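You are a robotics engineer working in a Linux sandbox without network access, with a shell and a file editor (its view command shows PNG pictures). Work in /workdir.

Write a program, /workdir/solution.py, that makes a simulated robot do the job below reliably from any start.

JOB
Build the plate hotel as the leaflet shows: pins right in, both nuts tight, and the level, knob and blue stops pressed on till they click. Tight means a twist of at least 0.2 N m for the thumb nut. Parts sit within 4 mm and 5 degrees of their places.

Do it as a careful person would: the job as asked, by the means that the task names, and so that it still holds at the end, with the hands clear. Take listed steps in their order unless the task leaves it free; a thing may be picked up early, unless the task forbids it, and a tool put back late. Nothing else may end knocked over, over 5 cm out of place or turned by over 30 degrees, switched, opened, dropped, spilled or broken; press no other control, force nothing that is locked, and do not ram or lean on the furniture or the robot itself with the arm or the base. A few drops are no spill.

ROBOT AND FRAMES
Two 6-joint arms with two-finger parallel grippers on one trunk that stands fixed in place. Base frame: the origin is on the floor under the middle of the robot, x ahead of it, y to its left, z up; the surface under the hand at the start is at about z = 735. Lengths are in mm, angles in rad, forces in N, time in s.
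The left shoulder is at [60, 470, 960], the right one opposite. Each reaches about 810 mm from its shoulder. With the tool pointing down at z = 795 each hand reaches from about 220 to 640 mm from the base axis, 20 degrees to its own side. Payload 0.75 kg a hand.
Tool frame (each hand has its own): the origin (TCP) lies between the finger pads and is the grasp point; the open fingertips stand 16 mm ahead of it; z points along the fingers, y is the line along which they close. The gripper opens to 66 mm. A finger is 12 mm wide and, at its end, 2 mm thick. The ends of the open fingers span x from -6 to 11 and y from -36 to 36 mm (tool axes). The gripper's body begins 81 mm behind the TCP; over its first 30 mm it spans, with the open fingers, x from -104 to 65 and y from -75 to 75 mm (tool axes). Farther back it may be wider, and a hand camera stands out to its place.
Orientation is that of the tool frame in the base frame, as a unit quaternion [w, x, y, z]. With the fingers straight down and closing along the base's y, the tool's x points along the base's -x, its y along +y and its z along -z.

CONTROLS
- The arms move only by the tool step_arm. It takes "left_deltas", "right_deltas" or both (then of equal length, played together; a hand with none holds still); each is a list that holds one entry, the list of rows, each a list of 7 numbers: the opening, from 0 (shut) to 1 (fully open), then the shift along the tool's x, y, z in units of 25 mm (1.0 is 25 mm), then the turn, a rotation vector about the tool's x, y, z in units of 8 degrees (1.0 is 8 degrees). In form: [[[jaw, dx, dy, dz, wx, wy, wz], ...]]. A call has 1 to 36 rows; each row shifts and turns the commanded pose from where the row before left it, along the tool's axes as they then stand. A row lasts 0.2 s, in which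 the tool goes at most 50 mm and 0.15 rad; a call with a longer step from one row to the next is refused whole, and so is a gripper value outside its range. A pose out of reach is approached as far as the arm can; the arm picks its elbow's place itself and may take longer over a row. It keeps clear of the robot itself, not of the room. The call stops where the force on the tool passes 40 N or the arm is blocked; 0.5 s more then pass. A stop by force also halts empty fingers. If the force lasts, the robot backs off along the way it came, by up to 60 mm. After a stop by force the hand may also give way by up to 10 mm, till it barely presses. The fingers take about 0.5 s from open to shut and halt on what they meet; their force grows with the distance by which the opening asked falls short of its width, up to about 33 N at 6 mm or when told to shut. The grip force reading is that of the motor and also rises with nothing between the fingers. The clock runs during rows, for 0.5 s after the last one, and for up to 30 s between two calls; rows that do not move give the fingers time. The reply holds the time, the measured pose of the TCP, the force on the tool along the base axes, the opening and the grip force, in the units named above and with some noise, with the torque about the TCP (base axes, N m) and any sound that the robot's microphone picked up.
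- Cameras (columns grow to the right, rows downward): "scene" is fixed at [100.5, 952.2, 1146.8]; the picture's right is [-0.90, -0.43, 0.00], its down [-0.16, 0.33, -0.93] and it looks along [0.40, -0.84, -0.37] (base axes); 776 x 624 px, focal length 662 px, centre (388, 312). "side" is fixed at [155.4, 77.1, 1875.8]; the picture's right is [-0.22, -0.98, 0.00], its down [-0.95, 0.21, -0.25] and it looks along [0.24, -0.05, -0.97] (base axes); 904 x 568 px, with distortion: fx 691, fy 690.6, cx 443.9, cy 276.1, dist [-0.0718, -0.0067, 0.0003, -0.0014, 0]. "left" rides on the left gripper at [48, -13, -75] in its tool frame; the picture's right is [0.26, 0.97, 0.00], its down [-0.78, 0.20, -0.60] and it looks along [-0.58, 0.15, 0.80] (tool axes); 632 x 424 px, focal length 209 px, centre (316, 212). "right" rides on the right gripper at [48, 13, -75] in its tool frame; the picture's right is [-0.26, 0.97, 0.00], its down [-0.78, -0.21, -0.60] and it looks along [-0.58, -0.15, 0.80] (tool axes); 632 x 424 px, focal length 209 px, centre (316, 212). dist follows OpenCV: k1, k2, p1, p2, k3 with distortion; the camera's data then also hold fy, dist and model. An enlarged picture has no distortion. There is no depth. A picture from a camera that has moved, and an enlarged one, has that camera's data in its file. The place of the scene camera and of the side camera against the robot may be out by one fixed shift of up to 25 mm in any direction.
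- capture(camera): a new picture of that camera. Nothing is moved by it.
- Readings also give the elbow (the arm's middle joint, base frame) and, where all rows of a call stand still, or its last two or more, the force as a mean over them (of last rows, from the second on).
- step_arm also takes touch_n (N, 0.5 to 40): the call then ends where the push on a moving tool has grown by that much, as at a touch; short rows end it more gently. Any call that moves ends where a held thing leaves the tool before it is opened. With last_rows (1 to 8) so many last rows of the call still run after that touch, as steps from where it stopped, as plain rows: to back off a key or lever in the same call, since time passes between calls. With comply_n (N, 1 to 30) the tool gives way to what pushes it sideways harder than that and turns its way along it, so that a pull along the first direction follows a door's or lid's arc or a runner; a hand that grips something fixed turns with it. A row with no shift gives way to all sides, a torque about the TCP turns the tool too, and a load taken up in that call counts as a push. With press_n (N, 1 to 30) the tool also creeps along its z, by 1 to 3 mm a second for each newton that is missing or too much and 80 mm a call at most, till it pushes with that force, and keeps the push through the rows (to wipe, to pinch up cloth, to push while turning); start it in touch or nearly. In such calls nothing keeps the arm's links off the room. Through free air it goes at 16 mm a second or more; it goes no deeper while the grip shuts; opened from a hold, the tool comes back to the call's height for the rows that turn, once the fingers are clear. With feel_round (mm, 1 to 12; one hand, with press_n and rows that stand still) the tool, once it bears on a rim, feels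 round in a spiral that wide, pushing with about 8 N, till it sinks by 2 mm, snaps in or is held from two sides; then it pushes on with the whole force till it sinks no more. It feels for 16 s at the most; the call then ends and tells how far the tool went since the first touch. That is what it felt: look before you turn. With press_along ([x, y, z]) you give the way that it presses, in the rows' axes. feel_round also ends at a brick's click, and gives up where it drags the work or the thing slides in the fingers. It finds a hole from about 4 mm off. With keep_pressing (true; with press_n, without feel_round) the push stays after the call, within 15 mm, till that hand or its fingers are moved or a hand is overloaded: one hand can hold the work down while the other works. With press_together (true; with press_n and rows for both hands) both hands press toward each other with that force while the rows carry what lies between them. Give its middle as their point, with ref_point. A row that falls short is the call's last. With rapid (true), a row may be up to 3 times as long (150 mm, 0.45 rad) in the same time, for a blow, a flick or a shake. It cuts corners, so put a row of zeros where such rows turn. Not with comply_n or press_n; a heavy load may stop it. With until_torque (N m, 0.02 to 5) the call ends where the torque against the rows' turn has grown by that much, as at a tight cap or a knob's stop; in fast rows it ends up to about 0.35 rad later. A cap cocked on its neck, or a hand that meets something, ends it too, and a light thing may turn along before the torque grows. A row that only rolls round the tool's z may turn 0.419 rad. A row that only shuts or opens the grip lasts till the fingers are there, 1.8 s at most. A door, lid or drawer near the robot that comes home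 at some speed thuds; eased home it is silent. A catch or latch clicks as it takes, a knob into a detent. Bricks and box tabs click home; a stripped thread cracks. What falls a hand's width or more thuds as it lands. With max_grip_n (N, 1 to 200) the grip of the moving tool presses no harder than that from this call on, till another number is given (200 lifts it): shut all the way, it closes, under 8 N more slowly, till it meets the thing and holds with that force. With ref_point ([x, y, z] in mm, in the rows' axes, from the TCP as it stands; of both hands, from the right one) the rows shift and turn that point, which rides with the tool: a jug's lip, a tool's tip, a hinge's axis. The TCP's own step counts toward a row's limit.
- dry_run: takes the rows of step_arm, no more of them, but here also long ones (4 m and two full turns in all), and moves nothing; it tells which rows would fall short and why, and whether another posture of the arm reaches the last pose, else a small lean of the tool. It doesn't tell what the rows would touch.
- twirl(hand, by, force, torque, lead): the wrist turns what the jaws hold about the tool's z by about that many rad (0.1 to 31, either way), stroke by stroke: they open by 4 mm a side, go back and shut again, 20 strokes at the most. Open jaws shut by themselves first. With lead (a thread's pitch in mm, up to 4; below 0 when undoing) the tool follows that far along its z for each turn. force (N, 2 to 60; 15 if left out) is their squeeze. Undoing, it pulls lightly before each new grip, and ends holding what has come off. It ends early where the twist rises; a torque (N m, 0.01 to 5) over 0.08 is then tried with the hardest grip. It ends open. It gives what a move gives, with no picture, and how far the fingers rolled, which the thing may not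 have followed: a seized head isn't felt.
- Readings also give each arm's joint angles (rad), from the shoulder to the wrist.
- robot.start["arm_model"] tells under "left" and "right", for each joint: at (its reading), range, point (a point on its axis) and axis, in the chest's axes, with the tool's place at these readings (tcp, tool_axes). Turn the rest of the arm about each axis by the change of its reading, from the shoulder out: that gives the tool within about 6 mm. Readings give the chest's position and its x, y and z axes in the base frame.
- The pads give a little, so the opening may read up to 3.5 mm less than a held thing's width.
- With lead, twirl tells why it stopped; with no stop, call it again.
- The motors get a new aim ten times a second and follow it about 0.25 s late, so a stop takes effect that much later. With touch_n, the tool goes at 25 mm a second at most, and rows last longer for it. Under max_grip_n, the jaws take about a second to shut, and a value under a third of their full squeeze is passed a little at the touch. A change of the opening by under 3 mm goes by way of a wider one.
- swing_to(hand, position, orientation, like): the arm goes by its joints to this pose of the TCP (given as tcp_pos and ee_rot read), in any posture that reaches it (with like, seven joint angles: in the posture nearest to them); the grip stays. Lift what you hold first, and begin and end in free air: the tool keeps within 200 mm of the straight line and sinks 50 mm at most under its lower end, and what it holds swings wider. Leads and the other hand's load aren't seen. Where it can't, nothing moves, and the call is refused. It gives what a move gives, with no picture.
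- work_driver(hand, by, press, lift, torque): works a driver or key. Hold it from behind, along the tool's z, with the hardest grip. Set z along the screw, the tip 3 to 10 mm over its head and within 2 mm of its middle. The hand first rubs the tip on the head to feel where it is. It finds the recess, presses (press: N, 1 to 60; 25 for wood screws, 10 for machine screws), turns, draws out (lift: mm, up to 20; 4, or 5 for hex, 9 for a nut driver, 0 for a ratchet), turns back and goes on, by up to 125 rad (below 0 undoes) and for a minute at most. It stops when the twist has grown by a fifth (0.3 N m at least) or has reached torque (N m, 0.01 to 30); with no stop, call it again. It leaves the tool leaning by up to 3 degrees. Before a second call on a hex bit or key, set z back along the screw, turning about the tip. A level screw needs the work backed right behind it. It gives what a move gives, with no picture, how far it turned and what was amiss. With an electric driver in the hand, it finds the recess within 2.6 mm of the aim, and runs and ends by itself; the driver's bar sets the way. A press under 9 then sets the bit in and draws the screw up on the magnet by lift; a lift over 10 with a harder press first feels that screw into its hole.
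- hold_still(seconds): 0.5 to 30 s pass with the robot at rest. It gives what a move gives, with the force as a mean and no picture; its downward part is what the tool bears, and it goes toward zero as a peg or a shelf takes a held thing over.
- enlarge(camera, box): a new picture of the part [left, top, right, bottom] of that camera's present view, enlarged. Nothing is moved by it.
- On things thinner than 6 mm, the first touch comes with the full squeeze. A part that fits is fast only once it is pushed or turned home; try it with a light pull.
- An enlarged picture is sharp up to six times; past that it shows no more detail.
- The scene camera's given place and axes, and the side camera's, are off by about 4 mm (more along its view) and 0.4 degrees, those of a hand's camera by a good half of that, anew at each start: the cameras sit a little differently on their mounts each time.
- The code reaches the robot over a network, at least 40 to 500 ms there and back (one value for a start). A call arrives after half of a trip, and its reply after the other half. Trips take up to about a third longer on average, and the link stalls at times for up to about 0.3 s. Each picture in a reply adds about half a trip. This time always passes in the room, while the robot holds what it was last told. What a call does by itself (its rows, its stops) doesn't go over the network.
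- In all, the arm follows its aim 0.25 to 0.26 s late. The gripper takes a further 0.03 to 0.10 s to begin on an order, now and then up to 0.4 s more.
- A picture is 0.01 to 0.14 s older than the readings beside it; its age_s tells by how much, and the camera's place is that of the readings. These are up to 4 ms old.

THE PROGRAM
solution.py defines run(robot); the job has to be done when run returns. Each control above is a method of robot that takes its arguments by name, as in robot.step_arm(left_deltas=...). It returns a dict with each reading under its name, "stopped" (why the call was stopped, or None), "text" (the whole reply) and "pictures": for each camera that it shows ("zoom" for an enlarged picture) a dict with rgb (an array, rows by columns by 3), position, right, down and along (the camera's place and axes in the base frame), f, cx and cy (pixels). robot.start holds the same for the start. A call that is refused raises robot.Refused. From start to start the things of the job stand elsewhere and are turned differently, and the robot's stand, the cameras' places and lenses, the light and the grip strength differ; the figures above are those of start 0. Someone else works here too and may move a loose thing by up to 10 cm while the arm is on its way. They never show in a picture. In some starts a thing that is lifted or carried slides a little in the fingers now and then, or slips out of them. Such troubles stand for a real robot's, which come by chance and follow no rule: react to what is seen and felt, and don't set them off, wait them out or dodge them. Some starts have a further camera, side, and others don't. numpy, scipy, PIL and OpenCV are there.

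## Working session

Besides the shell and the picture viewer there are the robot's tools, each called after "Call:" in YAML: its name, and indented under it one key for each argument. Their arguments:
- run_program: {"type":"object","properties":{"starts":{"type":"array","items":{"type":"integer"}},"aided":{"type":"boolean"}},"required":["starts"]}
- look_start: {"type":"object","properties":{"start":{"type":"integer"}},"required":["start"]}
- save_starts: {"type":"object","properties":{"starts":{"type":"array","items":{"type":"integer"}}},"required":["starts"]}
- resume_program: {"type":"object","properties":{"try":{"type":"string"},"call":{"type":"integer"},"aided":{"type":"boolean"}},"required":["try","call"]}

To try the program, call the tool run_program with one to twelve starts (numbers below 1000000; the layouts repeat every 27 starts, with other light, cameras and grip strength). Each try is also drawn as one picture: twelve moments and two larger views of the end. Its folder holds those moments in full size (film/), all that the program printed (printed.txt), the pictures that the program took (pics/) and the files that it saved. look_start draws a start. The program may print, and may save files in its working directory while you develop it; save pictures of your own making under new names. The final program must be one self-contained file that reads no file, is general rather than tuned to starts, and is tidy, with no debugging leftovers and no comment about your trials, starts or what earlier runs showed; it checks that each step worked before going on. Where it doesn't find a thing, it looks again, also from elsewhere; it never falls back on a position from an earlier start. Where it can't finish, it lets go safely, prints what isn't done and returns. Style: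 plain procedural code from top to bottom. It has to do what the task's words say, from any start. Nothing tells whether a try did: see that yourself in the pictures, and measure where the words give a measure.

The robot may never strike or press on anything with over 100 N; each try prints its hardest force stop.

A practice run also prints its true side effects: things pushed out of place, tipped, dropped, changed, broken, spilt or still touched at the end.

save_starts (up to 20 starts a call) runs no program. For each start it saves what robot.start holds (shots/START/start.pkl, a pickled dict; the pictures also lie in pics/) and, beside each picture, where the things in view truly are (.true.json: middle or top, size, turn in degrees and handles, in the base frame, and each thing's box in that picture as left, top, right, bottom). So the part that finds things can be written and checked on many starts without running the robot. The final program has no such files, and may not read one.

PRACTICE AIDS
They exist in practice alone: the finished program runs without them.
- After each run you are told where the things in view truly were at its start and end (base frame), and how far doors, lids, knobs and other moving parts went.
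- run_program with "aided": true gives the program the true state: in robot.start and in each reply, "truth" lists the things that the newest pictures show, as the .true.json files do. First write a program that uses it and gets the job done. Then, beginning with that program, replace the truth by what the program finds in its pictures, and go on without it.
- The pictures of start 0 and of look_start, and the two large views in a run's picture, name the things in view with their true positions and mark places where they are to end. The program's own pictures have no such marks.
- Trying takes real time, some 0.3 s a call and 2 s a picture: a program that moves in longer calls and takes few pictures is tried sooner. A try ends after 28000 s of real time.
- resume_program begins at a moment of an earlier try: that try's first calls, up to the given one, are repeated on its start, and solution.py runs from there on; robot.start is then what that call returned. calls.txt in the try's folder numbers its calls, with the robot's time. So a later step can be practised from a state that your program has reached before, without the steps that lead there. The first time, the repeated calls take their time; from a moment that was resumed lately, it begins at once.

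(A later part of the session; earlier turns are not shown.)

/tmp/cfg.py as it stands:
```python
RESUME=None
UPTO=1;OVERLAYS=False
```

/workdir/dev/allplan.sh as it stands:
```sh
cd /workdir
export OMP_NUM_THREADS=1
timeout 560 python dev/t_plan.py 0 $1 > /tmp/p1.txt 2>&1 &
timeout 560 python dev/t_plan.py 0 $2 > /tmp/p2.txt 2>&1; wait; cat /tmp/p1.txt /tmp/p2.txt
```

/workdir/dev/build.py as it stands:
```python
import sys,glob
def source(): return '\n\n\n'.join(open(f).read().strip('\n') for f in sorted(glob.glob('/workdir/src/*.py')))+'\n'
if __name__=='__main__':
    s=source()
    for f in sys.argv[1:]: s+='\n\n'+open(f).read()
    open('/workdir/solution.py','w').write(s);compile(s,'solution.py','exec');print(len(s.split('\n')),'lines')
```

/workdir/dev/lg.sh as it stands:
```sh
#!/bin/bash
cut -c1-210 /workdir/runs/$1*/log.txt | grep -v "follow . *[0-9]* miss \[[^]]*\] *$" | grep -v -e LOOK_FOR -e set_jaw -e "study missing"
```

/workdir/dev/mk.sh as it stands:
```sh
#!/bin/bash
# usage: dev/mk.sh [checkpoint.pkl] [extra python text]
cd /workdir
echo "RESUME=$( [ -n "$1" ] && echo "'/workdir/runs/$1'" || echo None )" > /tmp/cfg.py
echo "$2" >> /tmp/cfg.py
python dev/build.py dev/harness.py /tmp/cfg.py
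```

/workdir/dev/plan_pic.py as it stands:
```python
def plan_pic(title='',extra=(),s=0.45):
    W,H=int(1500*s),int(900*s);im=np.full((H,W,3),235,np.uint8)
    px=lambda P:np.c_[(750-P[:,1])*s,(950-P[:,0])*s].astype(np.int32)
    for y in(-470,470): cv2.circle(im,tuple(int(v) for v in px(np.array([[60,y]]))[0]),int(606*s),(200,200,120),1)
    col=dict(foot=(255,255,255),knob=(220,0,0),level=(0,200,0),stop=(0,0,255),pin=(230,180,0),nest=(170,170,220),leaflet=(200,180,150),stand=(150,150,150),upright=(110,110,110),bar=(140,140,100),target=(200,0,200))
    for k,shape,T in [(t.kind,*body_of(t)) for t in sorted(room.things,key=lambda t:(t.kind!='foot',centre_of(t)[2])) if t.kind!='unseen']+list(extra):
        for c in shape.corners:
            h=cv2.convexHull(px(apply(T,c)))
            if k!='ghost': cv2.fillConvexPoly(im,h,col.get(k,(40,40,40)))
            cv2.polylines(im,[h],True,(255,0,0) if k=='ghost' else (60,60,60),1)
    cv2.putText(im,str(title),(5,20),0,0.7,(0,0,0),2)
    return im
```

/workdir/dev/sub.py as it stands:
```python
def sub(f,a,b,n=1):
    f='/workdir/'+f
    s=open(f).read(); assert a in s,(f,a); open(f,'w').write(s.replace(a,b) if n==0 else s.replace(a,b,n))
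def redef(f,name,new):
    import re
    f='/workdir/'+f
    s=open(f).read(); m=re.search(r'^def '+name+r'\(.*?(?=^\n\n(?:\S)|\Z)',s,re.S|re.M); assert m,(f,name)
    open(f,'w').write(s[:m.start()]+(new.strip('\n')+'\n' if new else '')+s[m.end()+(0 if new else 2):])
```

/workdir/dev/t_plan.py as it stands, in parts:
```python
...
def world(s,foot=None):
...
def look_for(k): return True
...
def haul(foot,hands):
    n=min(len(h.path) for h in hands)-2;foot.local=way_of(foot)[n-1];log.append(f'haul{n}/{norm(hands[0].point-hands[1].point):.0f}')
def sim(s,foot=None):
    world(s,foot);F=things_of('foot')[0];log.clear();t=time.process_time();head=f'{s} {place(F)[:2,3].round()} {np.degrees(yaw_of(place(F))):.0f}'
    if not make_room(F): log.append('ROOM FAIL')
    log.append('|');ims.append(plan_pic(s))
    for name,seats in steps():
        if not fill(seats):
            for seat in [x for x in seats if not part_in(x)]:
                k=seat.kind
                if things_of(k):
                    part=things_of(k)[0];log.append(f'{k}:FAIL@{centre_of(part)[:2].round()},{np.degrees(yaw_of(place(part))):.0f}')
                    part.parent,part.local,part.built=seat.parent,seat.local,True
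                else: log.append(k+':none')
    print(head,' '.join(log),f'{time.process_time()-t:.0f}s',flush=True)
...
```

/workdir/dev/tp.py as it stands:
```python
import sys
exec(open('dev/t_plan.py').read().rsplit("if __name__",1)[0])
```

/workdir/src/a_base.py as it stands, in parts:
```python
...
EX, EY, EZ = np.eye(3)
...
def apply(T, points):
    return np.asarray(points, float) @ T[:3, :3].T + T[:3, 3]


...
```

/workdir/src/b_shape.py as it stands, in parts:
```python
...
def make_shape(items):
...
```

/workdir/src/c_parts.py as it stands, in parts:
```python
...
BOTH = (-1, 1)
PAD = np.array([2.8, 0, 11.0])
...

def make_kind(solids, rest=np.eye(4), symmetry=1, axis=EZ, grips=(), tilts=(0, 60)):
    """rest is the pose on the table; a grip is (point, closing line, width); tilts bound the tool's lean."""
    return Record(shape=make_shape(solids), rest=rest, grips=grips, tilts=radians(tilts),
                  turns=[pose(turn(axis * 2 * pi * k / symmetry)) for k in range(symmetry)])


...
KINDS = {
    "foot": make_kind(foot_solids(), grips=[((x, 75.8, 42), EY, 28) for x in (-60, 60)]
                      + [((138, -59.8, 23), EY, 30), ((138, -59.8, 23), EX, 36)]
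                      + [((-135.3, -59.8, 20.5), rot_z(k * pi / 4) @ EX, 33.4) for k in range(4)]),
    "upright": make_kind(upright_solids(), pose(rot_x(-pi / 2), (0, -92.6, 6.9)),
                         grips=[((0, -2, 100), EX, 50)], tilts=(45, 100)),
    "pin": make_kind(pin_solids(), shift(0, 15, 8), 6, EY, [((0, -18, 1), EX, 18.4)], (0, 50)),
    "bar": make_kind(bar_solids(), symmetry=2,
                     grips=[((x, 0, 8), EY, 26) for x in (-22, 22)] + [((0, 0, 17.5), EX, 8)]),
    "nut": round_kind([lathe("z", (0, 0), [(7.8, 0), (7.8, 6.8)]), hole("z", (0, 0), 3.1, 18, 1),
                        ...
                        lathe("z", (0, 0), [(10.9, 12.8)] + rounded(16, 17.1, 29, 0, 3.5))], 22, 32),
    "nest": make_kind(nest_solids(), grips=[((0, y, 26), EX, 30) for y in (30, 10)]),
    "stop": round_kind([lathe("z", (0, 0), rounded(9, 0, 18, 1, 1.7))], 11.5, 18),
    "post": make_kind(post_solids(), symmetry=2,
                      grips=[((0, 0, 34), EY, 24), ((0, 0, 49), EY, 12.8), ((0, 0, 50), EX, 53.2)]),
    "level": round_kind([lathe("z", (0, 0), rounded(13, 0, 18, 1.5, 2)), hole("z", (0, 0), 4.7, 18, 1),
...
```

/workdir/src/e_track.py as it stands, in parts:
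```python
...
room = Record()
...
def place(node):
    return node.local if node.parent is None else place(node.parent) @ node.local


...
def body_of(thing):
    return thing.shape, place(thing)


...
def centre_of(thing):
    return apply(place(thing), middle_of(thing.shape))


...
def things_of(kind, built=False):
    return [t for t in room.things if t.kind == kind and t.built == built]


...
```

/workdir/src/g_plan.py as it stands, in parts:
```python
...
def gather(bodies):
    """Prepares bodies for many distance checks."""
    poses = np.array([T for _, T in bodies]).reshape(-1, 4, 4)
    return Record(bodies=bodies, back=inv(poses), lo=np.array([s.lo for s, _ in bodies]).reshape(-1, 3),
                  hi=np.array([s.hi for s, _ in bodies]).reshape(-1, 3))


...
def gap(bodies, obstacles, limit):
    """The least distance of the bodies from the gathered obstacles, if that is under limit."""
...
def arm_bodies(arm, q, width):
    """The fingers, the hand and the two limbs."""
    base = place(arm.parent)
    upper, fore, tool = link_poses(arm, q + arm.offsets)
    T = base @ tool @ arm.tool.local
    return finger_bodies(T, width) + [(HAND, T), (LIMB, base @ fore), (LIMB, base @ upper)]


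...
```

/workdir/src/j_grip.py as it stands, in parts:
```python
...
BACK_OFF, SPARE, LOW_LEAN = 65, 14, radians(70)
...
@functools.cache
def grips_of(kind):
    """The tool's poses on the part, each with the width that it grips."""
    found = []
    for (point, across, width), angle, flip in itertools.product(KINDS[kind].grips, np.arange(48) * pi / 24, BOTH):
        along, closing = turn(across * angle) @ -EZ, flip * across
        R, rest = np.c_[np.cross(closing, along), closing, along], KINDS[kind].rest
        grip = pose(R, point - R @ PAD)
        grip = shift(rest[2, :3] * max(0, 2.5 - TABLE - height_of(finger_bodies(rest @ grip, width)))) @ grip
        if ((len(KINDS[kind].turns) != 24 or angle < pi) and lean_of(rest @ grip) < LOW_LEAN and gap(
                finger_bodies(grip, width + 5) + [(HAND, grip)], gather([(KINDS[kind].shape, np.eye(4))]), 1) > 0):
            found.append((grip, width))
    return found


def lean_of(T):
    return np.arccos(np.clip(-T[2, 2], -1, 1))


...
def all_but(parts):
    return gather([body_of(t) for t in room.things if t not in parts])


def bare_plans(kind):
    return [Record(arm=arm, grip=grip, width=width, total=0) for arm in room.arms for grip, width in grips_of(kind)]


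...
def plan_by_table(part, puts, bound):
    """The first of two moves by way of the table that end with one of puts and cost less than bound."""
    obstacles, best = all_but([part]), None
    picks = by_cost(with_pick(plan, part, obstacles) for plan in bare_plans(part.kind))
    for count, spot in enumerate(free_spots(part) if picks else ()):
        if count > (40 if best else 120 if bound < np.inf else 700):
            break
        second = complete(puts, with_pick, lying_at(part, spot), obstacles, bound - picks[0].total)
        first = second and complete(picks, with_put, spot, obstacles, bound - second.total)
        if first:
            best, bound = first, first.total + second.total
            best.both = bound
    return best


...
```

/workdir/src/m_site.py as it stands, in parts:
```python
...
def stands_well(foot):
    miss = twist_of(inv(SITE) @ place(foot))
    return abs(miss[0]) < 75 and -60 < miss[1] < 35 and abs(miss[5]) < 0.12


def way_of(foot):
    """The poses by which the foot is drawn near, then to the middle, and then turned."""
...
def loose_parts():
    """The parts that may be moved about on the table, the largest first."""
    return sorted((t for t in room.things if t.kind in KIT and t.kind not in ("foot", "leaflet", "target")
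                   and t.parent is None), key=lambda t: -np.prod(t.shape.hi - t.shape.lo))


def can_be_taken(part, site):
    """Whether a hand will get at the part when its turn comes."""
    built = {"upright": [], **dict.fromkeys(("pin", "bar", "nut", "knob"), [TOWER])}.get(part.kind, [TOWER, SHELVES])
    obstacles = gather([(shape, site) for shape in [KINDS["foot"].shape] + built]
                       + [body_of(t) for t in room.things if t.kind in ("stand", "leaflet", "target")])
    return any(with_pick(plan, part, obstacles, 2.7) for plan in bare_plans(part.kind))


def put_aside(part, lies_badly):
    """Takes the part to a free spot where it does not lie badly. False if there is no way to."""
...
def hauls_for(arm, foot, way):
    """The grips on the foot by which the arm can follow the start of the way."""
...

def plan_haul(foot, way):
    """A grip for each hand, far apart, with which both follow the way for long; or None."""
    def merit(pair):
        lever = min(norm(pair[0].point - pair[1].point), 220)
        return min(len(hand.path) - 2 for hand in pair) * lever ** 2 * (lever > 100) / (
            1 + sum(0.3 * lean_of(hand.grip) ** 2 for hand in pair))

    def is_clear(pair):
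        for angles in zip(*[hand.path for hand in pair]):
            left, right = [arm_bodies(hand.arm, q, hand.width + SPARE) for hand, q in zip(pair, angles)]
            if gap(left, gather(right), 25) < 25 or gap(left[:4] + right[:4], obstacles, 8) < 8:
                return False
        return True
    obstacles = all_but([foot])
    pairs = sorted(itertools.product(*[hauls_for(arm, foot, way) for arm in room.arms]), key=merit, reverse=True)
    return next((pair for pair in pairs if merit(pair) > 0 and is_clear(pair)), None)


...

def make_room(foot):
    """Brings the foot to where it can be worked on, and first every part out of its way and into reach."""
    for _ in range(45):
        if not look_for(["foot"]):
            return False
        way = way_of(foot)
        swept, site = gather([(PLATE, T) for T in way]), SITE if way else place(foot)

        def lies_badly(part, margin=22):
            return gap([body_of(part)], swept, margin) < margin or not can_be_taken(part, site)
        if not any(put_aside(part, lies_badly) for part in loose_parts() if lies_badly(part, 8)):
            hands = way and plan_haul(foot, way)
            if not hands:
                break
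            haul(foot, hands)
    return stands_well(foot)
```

```bash
cd /workdir; cat > /tmp/e.py <<'E'
exec(open('/workdir/dev/sub.py').read())
redef('m_site','make_room','''def make_room(foot):
    """Brings the foot to where it can be worked on, and first every part out of its way and into reach."""
    def lies_badly(part, spare=14):
        return gap([body_of(part)], swept, margin + spare) < margin + spare or not can_be_taken(part, site)
    margin = 8
    for _ in range(45):
        if not look_for(["foot"]):
            return False
        way = way_of(foot)
        swept, site = gather([(PLATE, T) for T in way]), SITE if way else place(foot)
        if any(put_aside(part, lies_badly) for part in loose_parts() if lies_badly(part, 0)):
            continue
        if not way or margin > 90:
            break
        hands = plan_haul(foot, way)
        margin = 8 if hands else margin + 30
        if hands:
            haul(foot, hands)
    return stands_well(foot)
''')
E
cat dev/sub.py; python /tmp/e.py; (timeout 500 python dev/t_plan.py 0 11 2>&1 | tail -30) & timeout 500 python dev/t_plan.py 1 25 2>&1 | tail -30; wait
```

```text
def sub(f,a,b,n=1):
    f='/workdir/'+f
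    s=open(f).read(); assert a in s,(f,a); open(f,'w').write(s.replace(a,b) if n==0 else s.replace(a,b,n))
def redef(f,name,new):
    import re
    f='/workdir/'+f
    s=open(f).read(); m=re.search(r'^def '+name+r'\(.*?(?=^\n\n(?:\S)|\Z)',s,re.S|re.M); assert m,(f,name)
    open(f,'w').write(s[:m.start()]+(new.strip('\n')+'\n' if new else '')+s[m.end()+(0 if new else 2):])
[531.  30. 749.] upright w50 left | pick lean 23 az -84 cam low c 0.2+0.0 | put lean 68 az 0 cam top c 0.2+0.0 | total 0.5
[531. -90. 749.] upright w50 right | pick lean 23 az 90 cam low c 0.2+0.0 | put lean 68 az 0 cam top c 0.2+0.0 | total 0.5
[518. 345. 743.] pin w18.4 left | pick lean 15 az 157 cam top c 0.1+0.0 | put lean 15 az 82 cam top c 0.0+0.0 | total 0.1
[517.  30. 769.] pin w18.4 left | pick lean 38 az -98 cam top c 0.3+0.1 | put lean 38 az 0 cam top c 0.1+1.0 | total 1.7
[ 501. -284.  743.] pin w18.4 right | pick lean 0 az 0 cam top c 0.0+0.0 | put lean 0 az 0 cam top c 0.0+0.0 | total 0.0
[517. -90. 769.] pin w18.4 right | pick lean 38 az 136 cam top c 0.5+0.1 | put lean 38 az 0 cam top c 0.1+1.0 | total 1.9
[531. -30. 934.] bar w26 right | pick lean 38 az 103 cam top c 0.4+0.1 | put lean 38 az 90 cam top c 0.2+0.0 | total 2.3
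[531. -90. 951.] nut w26 right | pick lean 23 az 122 cam low c 0.1+0.0 | put lean 23 az 45 cam low c 0.0+0.0 | total 0.9
[531.  30. 951.] nut w26 left | pick lean 38 az -81 cam low c 0.3+0.0 | put lean 38 az -45 cam low c 0.0+0.0 | total 1.1
[531. -30. 944.] knob w32 left | pick lean 45 az 60 cam low c 0.5+0.0 | put lean 45 az -60 cam low c 0.1+0.0 | total 0.6
[437.  30. 799.] nest w30 left | pick lean 23 az 0 cam top c 0.4+0.1 | put lean 23 az 0 cam top c 0.0+0.0 | total 1.2
[ 317. -388.  735.] nest w30 right | pick lean 0 az 0 cam top c 0.0+0.0 | put lean 0 az 0 cam top c 0.1+0.0 | total 0.1
[437. -90. 799.] nest w30 right | pick lean 23 az -99 cam top c 0.1+0.0 | put lean 23 az 0 cam top c 0.0+0.0 | total 0.8
[362.  30. 829.] stop w18 left | pick lean 8 az -11 cam low c 0.1+0.0 | put lean 8 az -75 cam low c 0.0+0.6 | total 1.0
[362. -90. 829.] stop w18 right | pick lean 15 az 45 cam top c 0.1+0.0 | put lean 15 az -90 cam top c 0.0+0.6 | total 1.0
[437.  30. 869.] nest w30 left | pick lean 23 az 8 cam top c 1.0+0.2 | put lean 23 az 0 cam top c 0.0+0.0 | total 1.8
[362. -90. 899.] stop w18 right | pick lean 23 az 15 cam low c 0.1+0.0 | put lean 23 az 60 cam low c 0.0+0.8 | total 1.2
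[362.  30. 899.] stop w18 left | pick lean 15 az -27 cam low c 0.2+0.0 | put lean 15 az -60 cam low c 0.0+0.7 | total 1.2
[ 395. -168.  749.] post w12.8 right | pick lean 30 az 104 cam low c 0.2+0.0 | put lean 30 az 90 cam low c 0.1+0.0 | total 0.5
[395. 105. 749.] level w26 left | pick lean 38 az 75 cam top c 0.3+0.0 | put lean 38 az -105 cam top c 0.1+1.0 | total 1.5
[ 395. -168.  793.] target w4 right | pick lean 15 az -5 cam low c 0.0+0.0 | put lean 15 az 90 cam low c 0.0+0.0 | total 0.2
25 [455. -30.] -90 | pin> pin> nest> nest:FAIL@[ 692. -156.],159 9s
11 [595. -73.] 1 upri> bar> pin> ROOM FAIL | upright:4.5 nest> nest> pin> stop> leve> upright:FAIL@[471. 286.],-2 pin:5.8 nest> nest> pin:FAIL@[272.  32.],-112 post> stop> bar:FAIL@[ 666. -468.],19 nut> stop> stop> nut:FAIL@[ 608. -252.],-131 stop> stop> post> nest:FAIL@[487. 150.],-112 nest:FAIL@[361. 271.],-12 stop> stop> post:FAIL@[ 527. -413.],150 leve> target:FAIL@[ 450. -517.],10 18sTraceback (most recent call last):
  File "/tmp/e.py", line 2, in <module>
    redef('m_site','make_room','''def make_room(foot):
    ~~~~~^^^^^^^^^^^^^^^^^^^^^^^^^^^^^^^^^^^^^^^^^^^^^
        """Brings the foot to where it can be worked on, and first every part out of its way and into reach."""
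        ^^^^^^^^^^^^^^^^^^^^^^^^^^^^^^^^^^^^^^^^^^^^^^^^^^^^^^^^^^^^^^^^^^^^^^^^^^^^^^^^^^^^^^^^^^^^^^^^^^^^^^^
    ...<16 lines>...
        return stands_well(foot)
        ^^^^^^^^^^^^^^^^^^^^^^^^
    ''')
    ^^^^
  File "<string>", line 7, in redef
FileNotFoundError: [Errno 2] No such file or directory: '/workdir/m_site'
```

```bash
cd /workdir; sed -i "s#f='/workdir/'+f#f='/workdir/'+(f if '/' in f else 'src/'+f+'.py')#" dev/sub.py; python /tmp/e.py; (timeout 500 python dev/t_plan.py 0 11 2>&1 | tail -30)
```

```text
11 [595. -73.] 1 upri> bar> pin> nest> upri> pin> pin> nut> stop> nut> stop> nest> nest> pin> stop> stop> ROOM FAIL | upright:4.5 pin> leve> knob> nest> nest> stop> stop> upright:FAIL@[482. 298.],106 pin> pin:5.3 nest> pin:FAIL@[293. 173.],-145 post> nest> stop> stop> nut> bar:FAIL@[ 666. -468.],19 nest> stop> nut:FAIL@[ 403. -460.],-134 leve> post> stop> stop> stop> nest:FAIL@[509. 238.],-104 nest:FAIL@[ 378. -297.],-63 stop> stop> post:FAIL@[ 488. -456.],125 level:7.1 target:FAIL@[ 450. -517.],10 43s
```

View /workdir/v/p25.png

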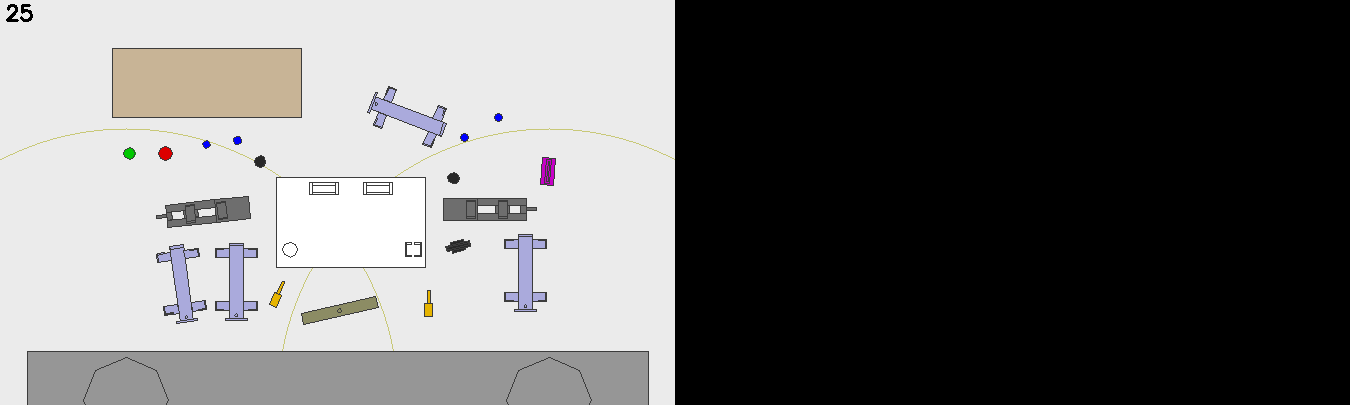

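```bash
cd /workdir; cat > /tmp/h11.py <<'E'
exec(open('dev/tp.py').read())
world('11');F=things_of('foot')[0]
way=way_of(F);print(len(way))
L,R=[hauls_for(arm,F,way) for arm in room.arms]
for h in L:
    T=place(F)@h.grip
    print(h.point.round(),'lean',np.degrees(lean_of(T)).round(),[(t.kind,round(g)) for t in room.things if t is not F and (g:=min(gap(arm_bodies(h.arm,q,h.width+SPARE)[:4],gather([body_of(t)]),30) for q in h.path))<10])
    best=[]
    for r in R:
        if norm(r.point-h.point)>100:
            best.append(min(gap(arm_bodies(h.arm,a,h.width+SPARE),gather(arm_bodies(r.arm,b,r.width+SPARE)),40) for a,b in zip(h.path[::4],r.path[::4])))
    print('   ',np.sort(best)[::-1][:6].round())
world('25');n=[t for t in things_of('nest') if centre_of(t)[0]>650][0]
site=place(things_of('foot')[0])
obstacles = gather([(shape, site) for shape in [KINDS["foot"].shape,TOWER,SHELVES]]+ [body_of(t) for t in room.things if t.kind in ("stand", "leaflet", "target")])
for p in by_cost(with_pick(plan,n,obstacles) for plan in bare_plans('nest')):
    T=p.pick.poses[0];print(p.arm.name,round(p.total,2),np.degrees(lean_of(T)).round(),np.degrees(np.arctan2(T[1,2],T[0,2])).round(),apply(p.grip,PAD).round())
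E
python /tmp/h11.py
```

```text
27
[-60.  76.  42.] lean 53.0 [('nest', 0), ('bar', 5)]
    [40. 38. 31. 28. 22. 20.]
[-60.  76.  42.] lean 53.0 [('nest', 0)]
    [40. 40. 31. 27. 21. 20.]
[-60.  76.  42.] lean 45.0 [('nest', 0)]
    [40. 40. 31. 27. 22. 19.]
[-60.  76.  42.] lean 45.0 [('nest', 0)]
    [40. 39. 31. 27. 23. 22.]
[-60.  76.  42.] lean 38.0 [('nest', -1)]
    [40. 39. 30. 29. 26. 22.]
[-60.  76.  42.] lean 38.0 [('nest', -1)]
    [40. 39. 33. 30. 26. 22.]
```

```bash
cd /workdir; cat > /tmp/e.py <<'E'
exec(open('/workdir/dev/sub.py').read())
sub('c_parts','''def make_kind(solids, rest=np.eye(4), symmetry=1, axis=EZ, grips=(), tilts=(0, 60)):
    """rest is the pose on the table; a grip is (point, closing line, width); tilts bound the tool's lean."""
    return Record(shape=make_shape(solids), rest=rest, grips=grips, tilts=radians(tilts),''','''def make_kind(solids, rest=np.eye(4), symmetry=1, axis=EZ, grips=(), rough_grips=(), tilts=(0, 60)):
    """rest is the pose on the table, and tilts bound the tool's lean at the seat.

    A grip is (point, closing line, width); rough ones only serve to move the part on the table.
    """
    return Record(shape=make_shape(solids), rest=rest, grips=grips, rough_grips=rough_grips, tilts=radians(tilts),''')
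sub('c_parts','''grips=[((x, 0, 8), EY, 26) for x in (-22, 22)] + [((0, 0, 17.5), EX, 8)]),''','''grips=[((x, 0, 8), EY, 26) for x in (-22, 22)], rough_grips=[((0, 0, 17.5), EX, 8)]),''')
sub('c_parts','''grips=[((0, 0, 34), EY, 24), ((0, 0, 49), EY, 12.8), ((0, 0, 50), EX, 53.2)]),''','''grips=[((0, 0, 34), EY, 24), ((0, 0, 49), EY, 12.8)], rough_grips=[((0, 0, 50), EX, 53.2)]),''')
sub('c_parts','''grips=[((0, y, 26), EX, 30) for y in (30, 10)]),''','''grips=[((0, y, 26), EX, 30) for y in (30, 10)],
                      rough_grips=[((s * 33, y, 27), EY, 19.2) for s in BOTH for y in (-53.6, 64)]),''')
sub('c_parts','''KINDS[kind].grips''' if False else '''[((0, -18, 1), EX, 18.4)], (0, 50))''','''[((0, -18, 1), EX, 18.4)], tilts=(0, 50))''')
sub('j_grip','''def grips_of(kind):
    """The tool's poses on the part, each with the width that it grips."""
    found = []
    for (point, across, width), angle, flip in itertools.product(KINDS[kind].grips, np.arange(48) * pi / 24, BOTH):''','''def grips_of(kind, rough=False):
    """The tool's poses on the part, each with the width that it grips."""
    found, grips = [], KINDS[kind].rough_grips if rough else KINDS[kind].grips
    for (point, across, width), angle, flip in itertools.product(grips, np.arange(48) * pi / 24, BOTH):''')
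redef('j_grip','bare_plans','''def bare_plans(kind, rough=False):
    return [Record(arm=arm, grip=grip, width=width, total=float(rough))
            for arm in room.arms for grip, width in grips_of(kind, rough)]


def all_picks(part, obstacles, bound=np.inf):
    """Yields the ways to take the part by any grip."""
    plans = bare_plans(part.kind) + bare_plans(part.kind, True)
    return filter(None, (with_pick(plan, part, obstacles, bound) for plan in plans))
''')
sub('j_grip','picks = by_cost(with_pick(plan, part, obstacles) for plan in bare_plans(part.kind))','picks = by_cost(all_picks(part, obstacles))')
sub('m_site','picks = by_cost(with_pick(plan, part, obstacles) for plan in bare_plans(part.kind))','picks = by_cost(all_picks(part, obstacles))')
sub('m_site','return any(with_pick(plan, part, obstacles, 2.7) for plan in bare_plans(part.kind))','return any(all_picks(part, obstacles, 2.7))')
E
python /tmp/e.py; cat > /tmp/h11.py <<'E'
exec(open('dev/tp.py').read())
world('11');F=things_of('foot')[0]
for t in list(room.things):
    if t.kind not in('foot','leaflet','stand','target'): room.things.remove(t)
way=way_of(F);print(len(way))
L,R=[hauls_for(arm,F,way) for arm in room.arms]
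ob=all_but([F])
for h in L[::2]:
    T=place(F)@h.grip
    print(h.point.round(),'lean',np.degrees(lean_of(T)).round(),[(t.kind,round(g)) for t in room.things if t is not F and (g:=min(gap(arm_bodies(h.arm,q,h.width+SPARE)[:4],gather([body_of(t)]),30) for q in h.path))<10])
    best=[]
    for r in R:
        if norm(r.point-h.point)>100:
            best.append((round(min(gap(arm_bodies(h.arm,a,h.width+SPARE),gather(arm_bodies(r.arm,b,r.width+SPARE)),40) for a,b in zip(h.path,r.path))),round(min(gap(arm_bodies(r.arm,q,r.width+SPARE)[:4],ob,30) for q in r.path)),len(r.path),round(np.degrees(lean_of(r.grip)))))
    print('   ',sorted(best)[::-1][:6])
E
python /tmp/h11.py & python dev/t_plan.py 1 25 | tail -9; wait
```

```text
27
[-60.  76.  42.] lean 53.0 []
    [(40, 30, 14, 52), (38, 30, 14, 38), (31, 30, 14, 30), (28, 30, 14, 38), (22, 30, 14, 23), (20, 30, 14, 30)]
[-60.  76.  42.] lean 45.0 []
    [(40, 30, 14, 52), (40, 30, 14, 38), (31, 30, 14, 30), (27, 30, 14, 38), (22, 30, 14, 23), (19, 30, 14, 30)]
[-60.  76.  42.] lean 38.0 []
    [(40, 30, 14, 52), (39, 30, 14, 38), (30, 30, 14, 30), (29, -30, 14, 53), (26, 30, 14, 38), (22, 30, 14, 23)]
[437.  30. 869.] nest w30 left | pick lean 23 az 8 cam top c 1.0+0.2 | put lean 23 az 0 cam top c 0.0+0.0 | total 1.8
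[ 639. -391.  735.] nest w19.2 right | pick lean 23 az -21 cam low c 0.6+0.4 | put lean 23 az 32 cam low c 0.0+1.4 | total 3.4
[437. -90. 869.] nest w30 right | pick lean 23 az -58 cam top c 0.1+0.0 | put lean 23 az 0 cam top c 0.0+0.0 | total 0.8
[362. -90. 899.] stop w18 right | pick lean 23 az 15 cam low c 0.1+0.0 | put lean 23 az 60 cam low c 0.0+0.8 | total 1.2
[362.  30. 899.] stop w18 left | pick lean 15 az -27 cam low c 0.2+0.0 | put lean 15 az -60 cam low c 0.0+0.7 | total 1.2
[ 395. -168.  749.] post w12.8 right | pick lean 30 az 104 cam low c 0.2+0.0 | put lean 30 az 90 cam low c 0.1+0.0 | total 0.5
[395. 105. 749.] level w26 left | pick lean 38 az 75 cam top c 0.3+0.0 | put lean 38 az -105 cam top c 0.1+1.0 | total 1.5
[ 395. -168.  793.] target w4 right | pick lean 15 az -5 cam low c 0.0+0.0 | put lean 15 az 90 cam low c 0.0+0.0 | total 0.2
25 [455. -30.] -90 | pin> pin> nest> nest> 8s
```

```bash
cd /workdir; cat > /tmp/e.py <<'E'
exec(open('/workdir/dev/sub.py').read())
redef('m_site','make_room','''def make_room(foot):
    """Brings the foot to where it can be worked on, and first every part out of its way and into reach."""
    def lies_badly(part, margin=22):
        return gap([body_of(part)], swept, margin) < margin or not can_be_taken(part, SITE if way else place(foot))
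    for _ in range(45):
        if not look_for(["foot"]):
            return False
        way = way_of(foot)
        hands = plan_haul(foot, way, all_but([foot]))
        wanted = hands or plan_haul(foot, way, all_but([foot] + loose_parts()))
        swept = gather([(PLATE, T) for T in way] + [body for hand in wanted for q in hand.path
                                                    for body in arm_bodies(hand.arm, q, hand.width + SPARE)[:4]])
        if not any(put_aside(part, lies_badly) for part in loose_parts() if lies_badly(part, 8)):
            if not hands:
                break
            haul(foot, hands)
    return stands_well(foot)
''')
sub('m_site','''def plan_haul(foot, way):
    """A grip for each hand, far apart, with which both follow the way for long; or None."""''','''def plan_haul(foot, way, obstacles):
    """A grip for each hand, far apart, with which both follow the way for long; or none."""''')
sub('m_site','''    obstacles = all_but([foot])
    pairs =''','''    pairs =''')
sub('m_site','and is_clear(pair)), None)','and is_clear(pair)), ())')
E
python /tmp/e.py; bash dev/allplan.sh "11 0 5 7 8 9 10" "15 19 20 12 13 17 18"
```

```text
11 [595. -73.] 1 nest> upri> bar> pin> haul12/157 haul12/241 haul3/273 | pin> pin> bar> nest:5.3 12s
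0 [496.  23.] 0 nest> upri> bar> pin> pin> nut> haul12/239 haul9/273 | pin> pin> 14s
5 [455. -30.] -90 | pin> pin> 7s
7 [455. -30.] -90 | pin> pin> 7s
8 [455. -30.] -90 | pin> pin> post> 8s
9 [455. -30.] -90 | pin> pin> 7s
10 [455. -30.] -90 nut> nut> | pin> pin> bar> post> 10s
15 [624. -98.] 172 nest> bar> pin> pin> stop> haul12/241 haul12/241 haul9/273 | pin> pin> bar> post> 12s
19 [469.   8.] 172 nest> upri> bar> pin> nut> haul12/241 haul8/273 | pin> pin> bar> 11s
20 [525. -15.] 92 nest> upri> bar> pin> pin> haul12/239 haul12/241 haul12/273 | pin> bar> 10s
12 [455. -30.] -90 | pin> pin> 7s
13 [455. -30.] -90 nut> | pin> pin> 8s
17 [455. -30.] -90 | pin> pin> bar> 8s
18 [405.  20.] -90 | pin> pin> bar> post> 10s
```

```bash
cd /workdir; dev/mk.sh "" ""
```

```text
2235 lines
```

Call:
run_program:
  starts: [0,11,15,19,20,9,12,16,18,21,24,25]

```text
start 0: the simulator could not run this start; take another

start 11: the simulator could not run this start; take another

start 15: the simulator could not run this start; take another

start 19: the simulator could not run this start; take another

start 20: the simulator could not run this start; take another

start 9: the simulator could not run this start; take another

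start 12: the simulator could not run this start; take another

start 16: the simulator could not run this start; take another

start 18: the simulator could not run this start; take another

start 21: the simulator could not run this start; take another

start 24: the program ran to its end; ended at 1515 s after 929 calls; force stops 0; side effects: none; picture: runs/030_start24/film.png
truly, at the start (base frame, mm): hotel foot middle [405.0, 20.0, 762.0], turned -90.0 degrees; slotted upright middle [435.0, 329.0, 747.0], turned 0.0 degrees; locking pin middle [324.0, 227.0, 743.0], turned -64.0 degrees; plate nest middle [300.0, 319.0, 755.0], turned -86.0 degrees; plate nest middle [295.0, 496.0, 755.0], turned -18.0 degrees; slotted upright middle [418.0, -299.0, 747.0], turned -180.0 degrees; locking pin middle [223.0, -161.0, 743.0], turned -91.0 degrees; plate nest middle [278.0, -277.0, 755.0], turned 83.0 degrees; plate nest middle [280.0, -471.0, 755.0], turned 22.0 degrees; tie bar middle [228.0, 24.0, 746.0], turned -68.0 degrees; target post middle [477.0, -456.0, 764.0], turned -58.0 degrees; camera target middle [533.0, -357.0, 771.0], turned 34.0 degrees; thumb nut middle [546.0, 215.0, 744.0], turned -85.0 degrees; plate stop middle [542.0, 268.0, 744.0], turned -32.0 degrees; plate stop middle [547.0, 354.0, 744.0], turned 9.0 degrees; thumb nut middle [617.0, -155.0, 744.0], turned -123.0 degrees
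truly, at the end (base frame, mm): hotel foot middle [400.0, 26.0, 762.0], turned -90.0 degrees; slotted upright middle [469.0, 85.0, 853.0], turned -90.0 degrees; locking pin middle [460.0, 85.0, 768.0], turned -88.0 degrees; plate nest middle [378.0, 91.0, 886.0], turned -95.0 degrees; plate nest middle [382.0, 86.0, 816.0], turned -90.0 degrees; slotted upright middle [469.0, -34.0, 853.0], turned -90.0 degrees; locking pin middle [459.0, -35.0, 768.0], turned -88.0 degrees; plate nest middle [381.0, -33.0, 816.0], turned -90.0 degrees; plate nest middle [380.0, -34.0, 886.0], turned -90.0 degrees; tie bar middle [471.0, 26.0, 945.0], turned 90.0 degrees; target post middle [477.0, -456.0, 764.0], turned -58.0 degrees; camera target middle [533.0, -357.0, 771.0], turned 34.0 degrees; thumb nut middle [472.0, 85.0, 953.0], turned -131.0 degrees; plate stop middle [542.0, 268.0, 744.0], turned -32.0 degrees; plate stop middle [307.0, 86.0, 833.0], turned -38.0 degrees; thumb nut middle [472.0, -34.0, 953.0], turned -131.0 degrees
Not done: upper nests and the steps after it.
calls 929 t 1515 built 13

start 25: the simulator could not run this start; take another
```

```bash
cd /workdir; ls -d runs/030*; for d in runs/030*; do echo $d $(ls $d | wc -l) $(tail -1 $d/log.txt 2>/dev/null | cut -c1-100); done; free -m; df -h /workdir /tmp | cat; uptime; du -sh runs
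```

```text
runs/030_start0
runs/030_start11
runs/030_start12
runs/030_start15
runs/030_start16
runs/030_start18
runs/030_start19
runs/030_start20
runs/030_start21
runs/030_start24
runs/030_start25
runs/030_start9
runs/030_start0 43 [1149 1706] see upright False moved [-0. -0. 0.] 0.0 n 91 0.42/36/0 0.33/35/10 0.40/36/6
runs/030_start11 33 [945 1742] follow r 13 miss [-0.5 -3.2 3.7]
runs/030_start12 32 [1039 1489] CHECKPOINT 1039 end
runs/030_start15 37 [1021 1763] see upright True moved [-0.3 -0.1 -0.2] 0.1 n 32 1.00/26/1 1.00/25/0 1.00/25/0
runs/030_start16 37 [1129 1539] CHECKPOINT 1129 end
runs/030_start18 28 [916 1586] relax None w 29.4 off [-1.3 0.9 19.2] rot [0.3 0.4 0.1] w 29.4 F [4. 5. 2.] Mz 0.04
runs/030_start19 36 [1100 1649] glide FAILED
runs/030_start20 36 [1053 1599] bear_on True w 16.8 off [-0. 0. 0.8] rot [ 0. -0. 0.] w 16.8 F [1. 0. 3.] Mz -0
runs/030_start21 26 [870 1640] GRASP True
runs/030_start24 33 [929 1515] CHECKPOINT 929 end
runs/030_start25 31 [947 1580] see upright None moved [-0. 0. -0.] 0.0 n 0 0.00/0/0
runs/030_start9 31 [967 1552] bear_on True w 16.2 off [-0.5 -0.2 0.3] rot [-0.1 0.5 0.1] w 16.2 F [-0. -0. 4.]
               total        used        free      shared  buff/cache   available
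Mem:            3987         397        2594          13        1253        3589
Swap:              0           0           0
Filesystem      Size  Used Avail Use% Mounted on
/dev/vda        252G  5.3G   76G   7% /
/dev/vda        252G  5.3G   76G   7% /
 21:39:03 up  4:54,  0 users,  load average: 0.31, 0.36, 0.49
3.5G	runs
```

```bash
cd /workdir; for d in runs/030*; do echo $d $(stat -c %y $d/log.txt | cut -c12-19) $(ls $d | grep -v ck_ | tr '\n' ' ') $(du -sh $d | cut -f1); done; cat runs/030_start12/printed.txt runs/030_start16/printed.txt 2>/dev/null; for d in runs/028*; do echo $d $(stat -c '%w %y' $d/log.txt| cut -c12-19,47-56); done; dmesg 2>/dev/null | tail -5
```

```text
runs/030_start0 21:37:48 log.txt moves.pkl ov pics printed.txt solution.py 237M
runs/030_start11 21:38:20 log.txt moves.pkl ov pics printed.txt solution.py 183M
runs/030_start12 21:34:15 log.txt moves.pkl ov pics printed.txt solution.py 202M
runs/030_start15 21:38:21 log.txt moves.pkl ov pics printed.txt solution.py 207M
runs/030_start16 21:36:12 log.txt moves.pkl ov pics printed.txt solution.py 244M
runs/030_start18 21:38:19 log.txt moves.pkl ov pics printed.txt solution.py 183M
runs/030_start19 21:38:21 log.txt moves.pkl ov pics printed.txt solution.py 218M
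runs/030_start20 21:38:20 log.txt moves.pkl ov pics printed.txt solution.py 214M
runs/030_start21 21:38:21 log.txt moves.pkl ov pics printed.txt solution.py 169M
runs/030_start24 21:31:49 calls.txt film film.png log.txt moves.pkl ov pics printed.txt solution.py 191M
runs/030_start25 21:38:21 log.txt moves.pkl ov pics printed.txt solution.py 194M
runs/030_start9 21:38:20 log.txt moves.pkl ov pics printed.txt solution.py 196M
calls 1039 t 1489 built 19
calls 1129 t 1539 built 19
runs/028_start5 18:54:47 19:47:42.
runs/028_start7 18:54:47 19:39:02.
```

```bash
cd /workdir; for s in 0 11 15 19 20; do echo "== $s"; dev/lg.sh 030_start$s/ | grep -E "HAUL|play|ASIDE|reply|LOOK_AGAIN|GIVE_UP|FAILED|SURVEY" | awk -F'[[ ]' '$2<=420' | cut -c1-190; done
```

```text
== 0
== 11
== 15
== 19
== 20cut: '/workdir/runs/030_start0/*/log.txt': No such file or directory
cut: '/workdir/runs/030_start11/*/log.txt': No such file or directory
cut: '/workdir/runs/030_start15/*/log.txt': No such file or directory
cut: '/workdir/runs/030_start19/*/log.txt': No such file or directory
cut: '/workdir/runs/030_start20/*/log.txt': No such file or directory
```

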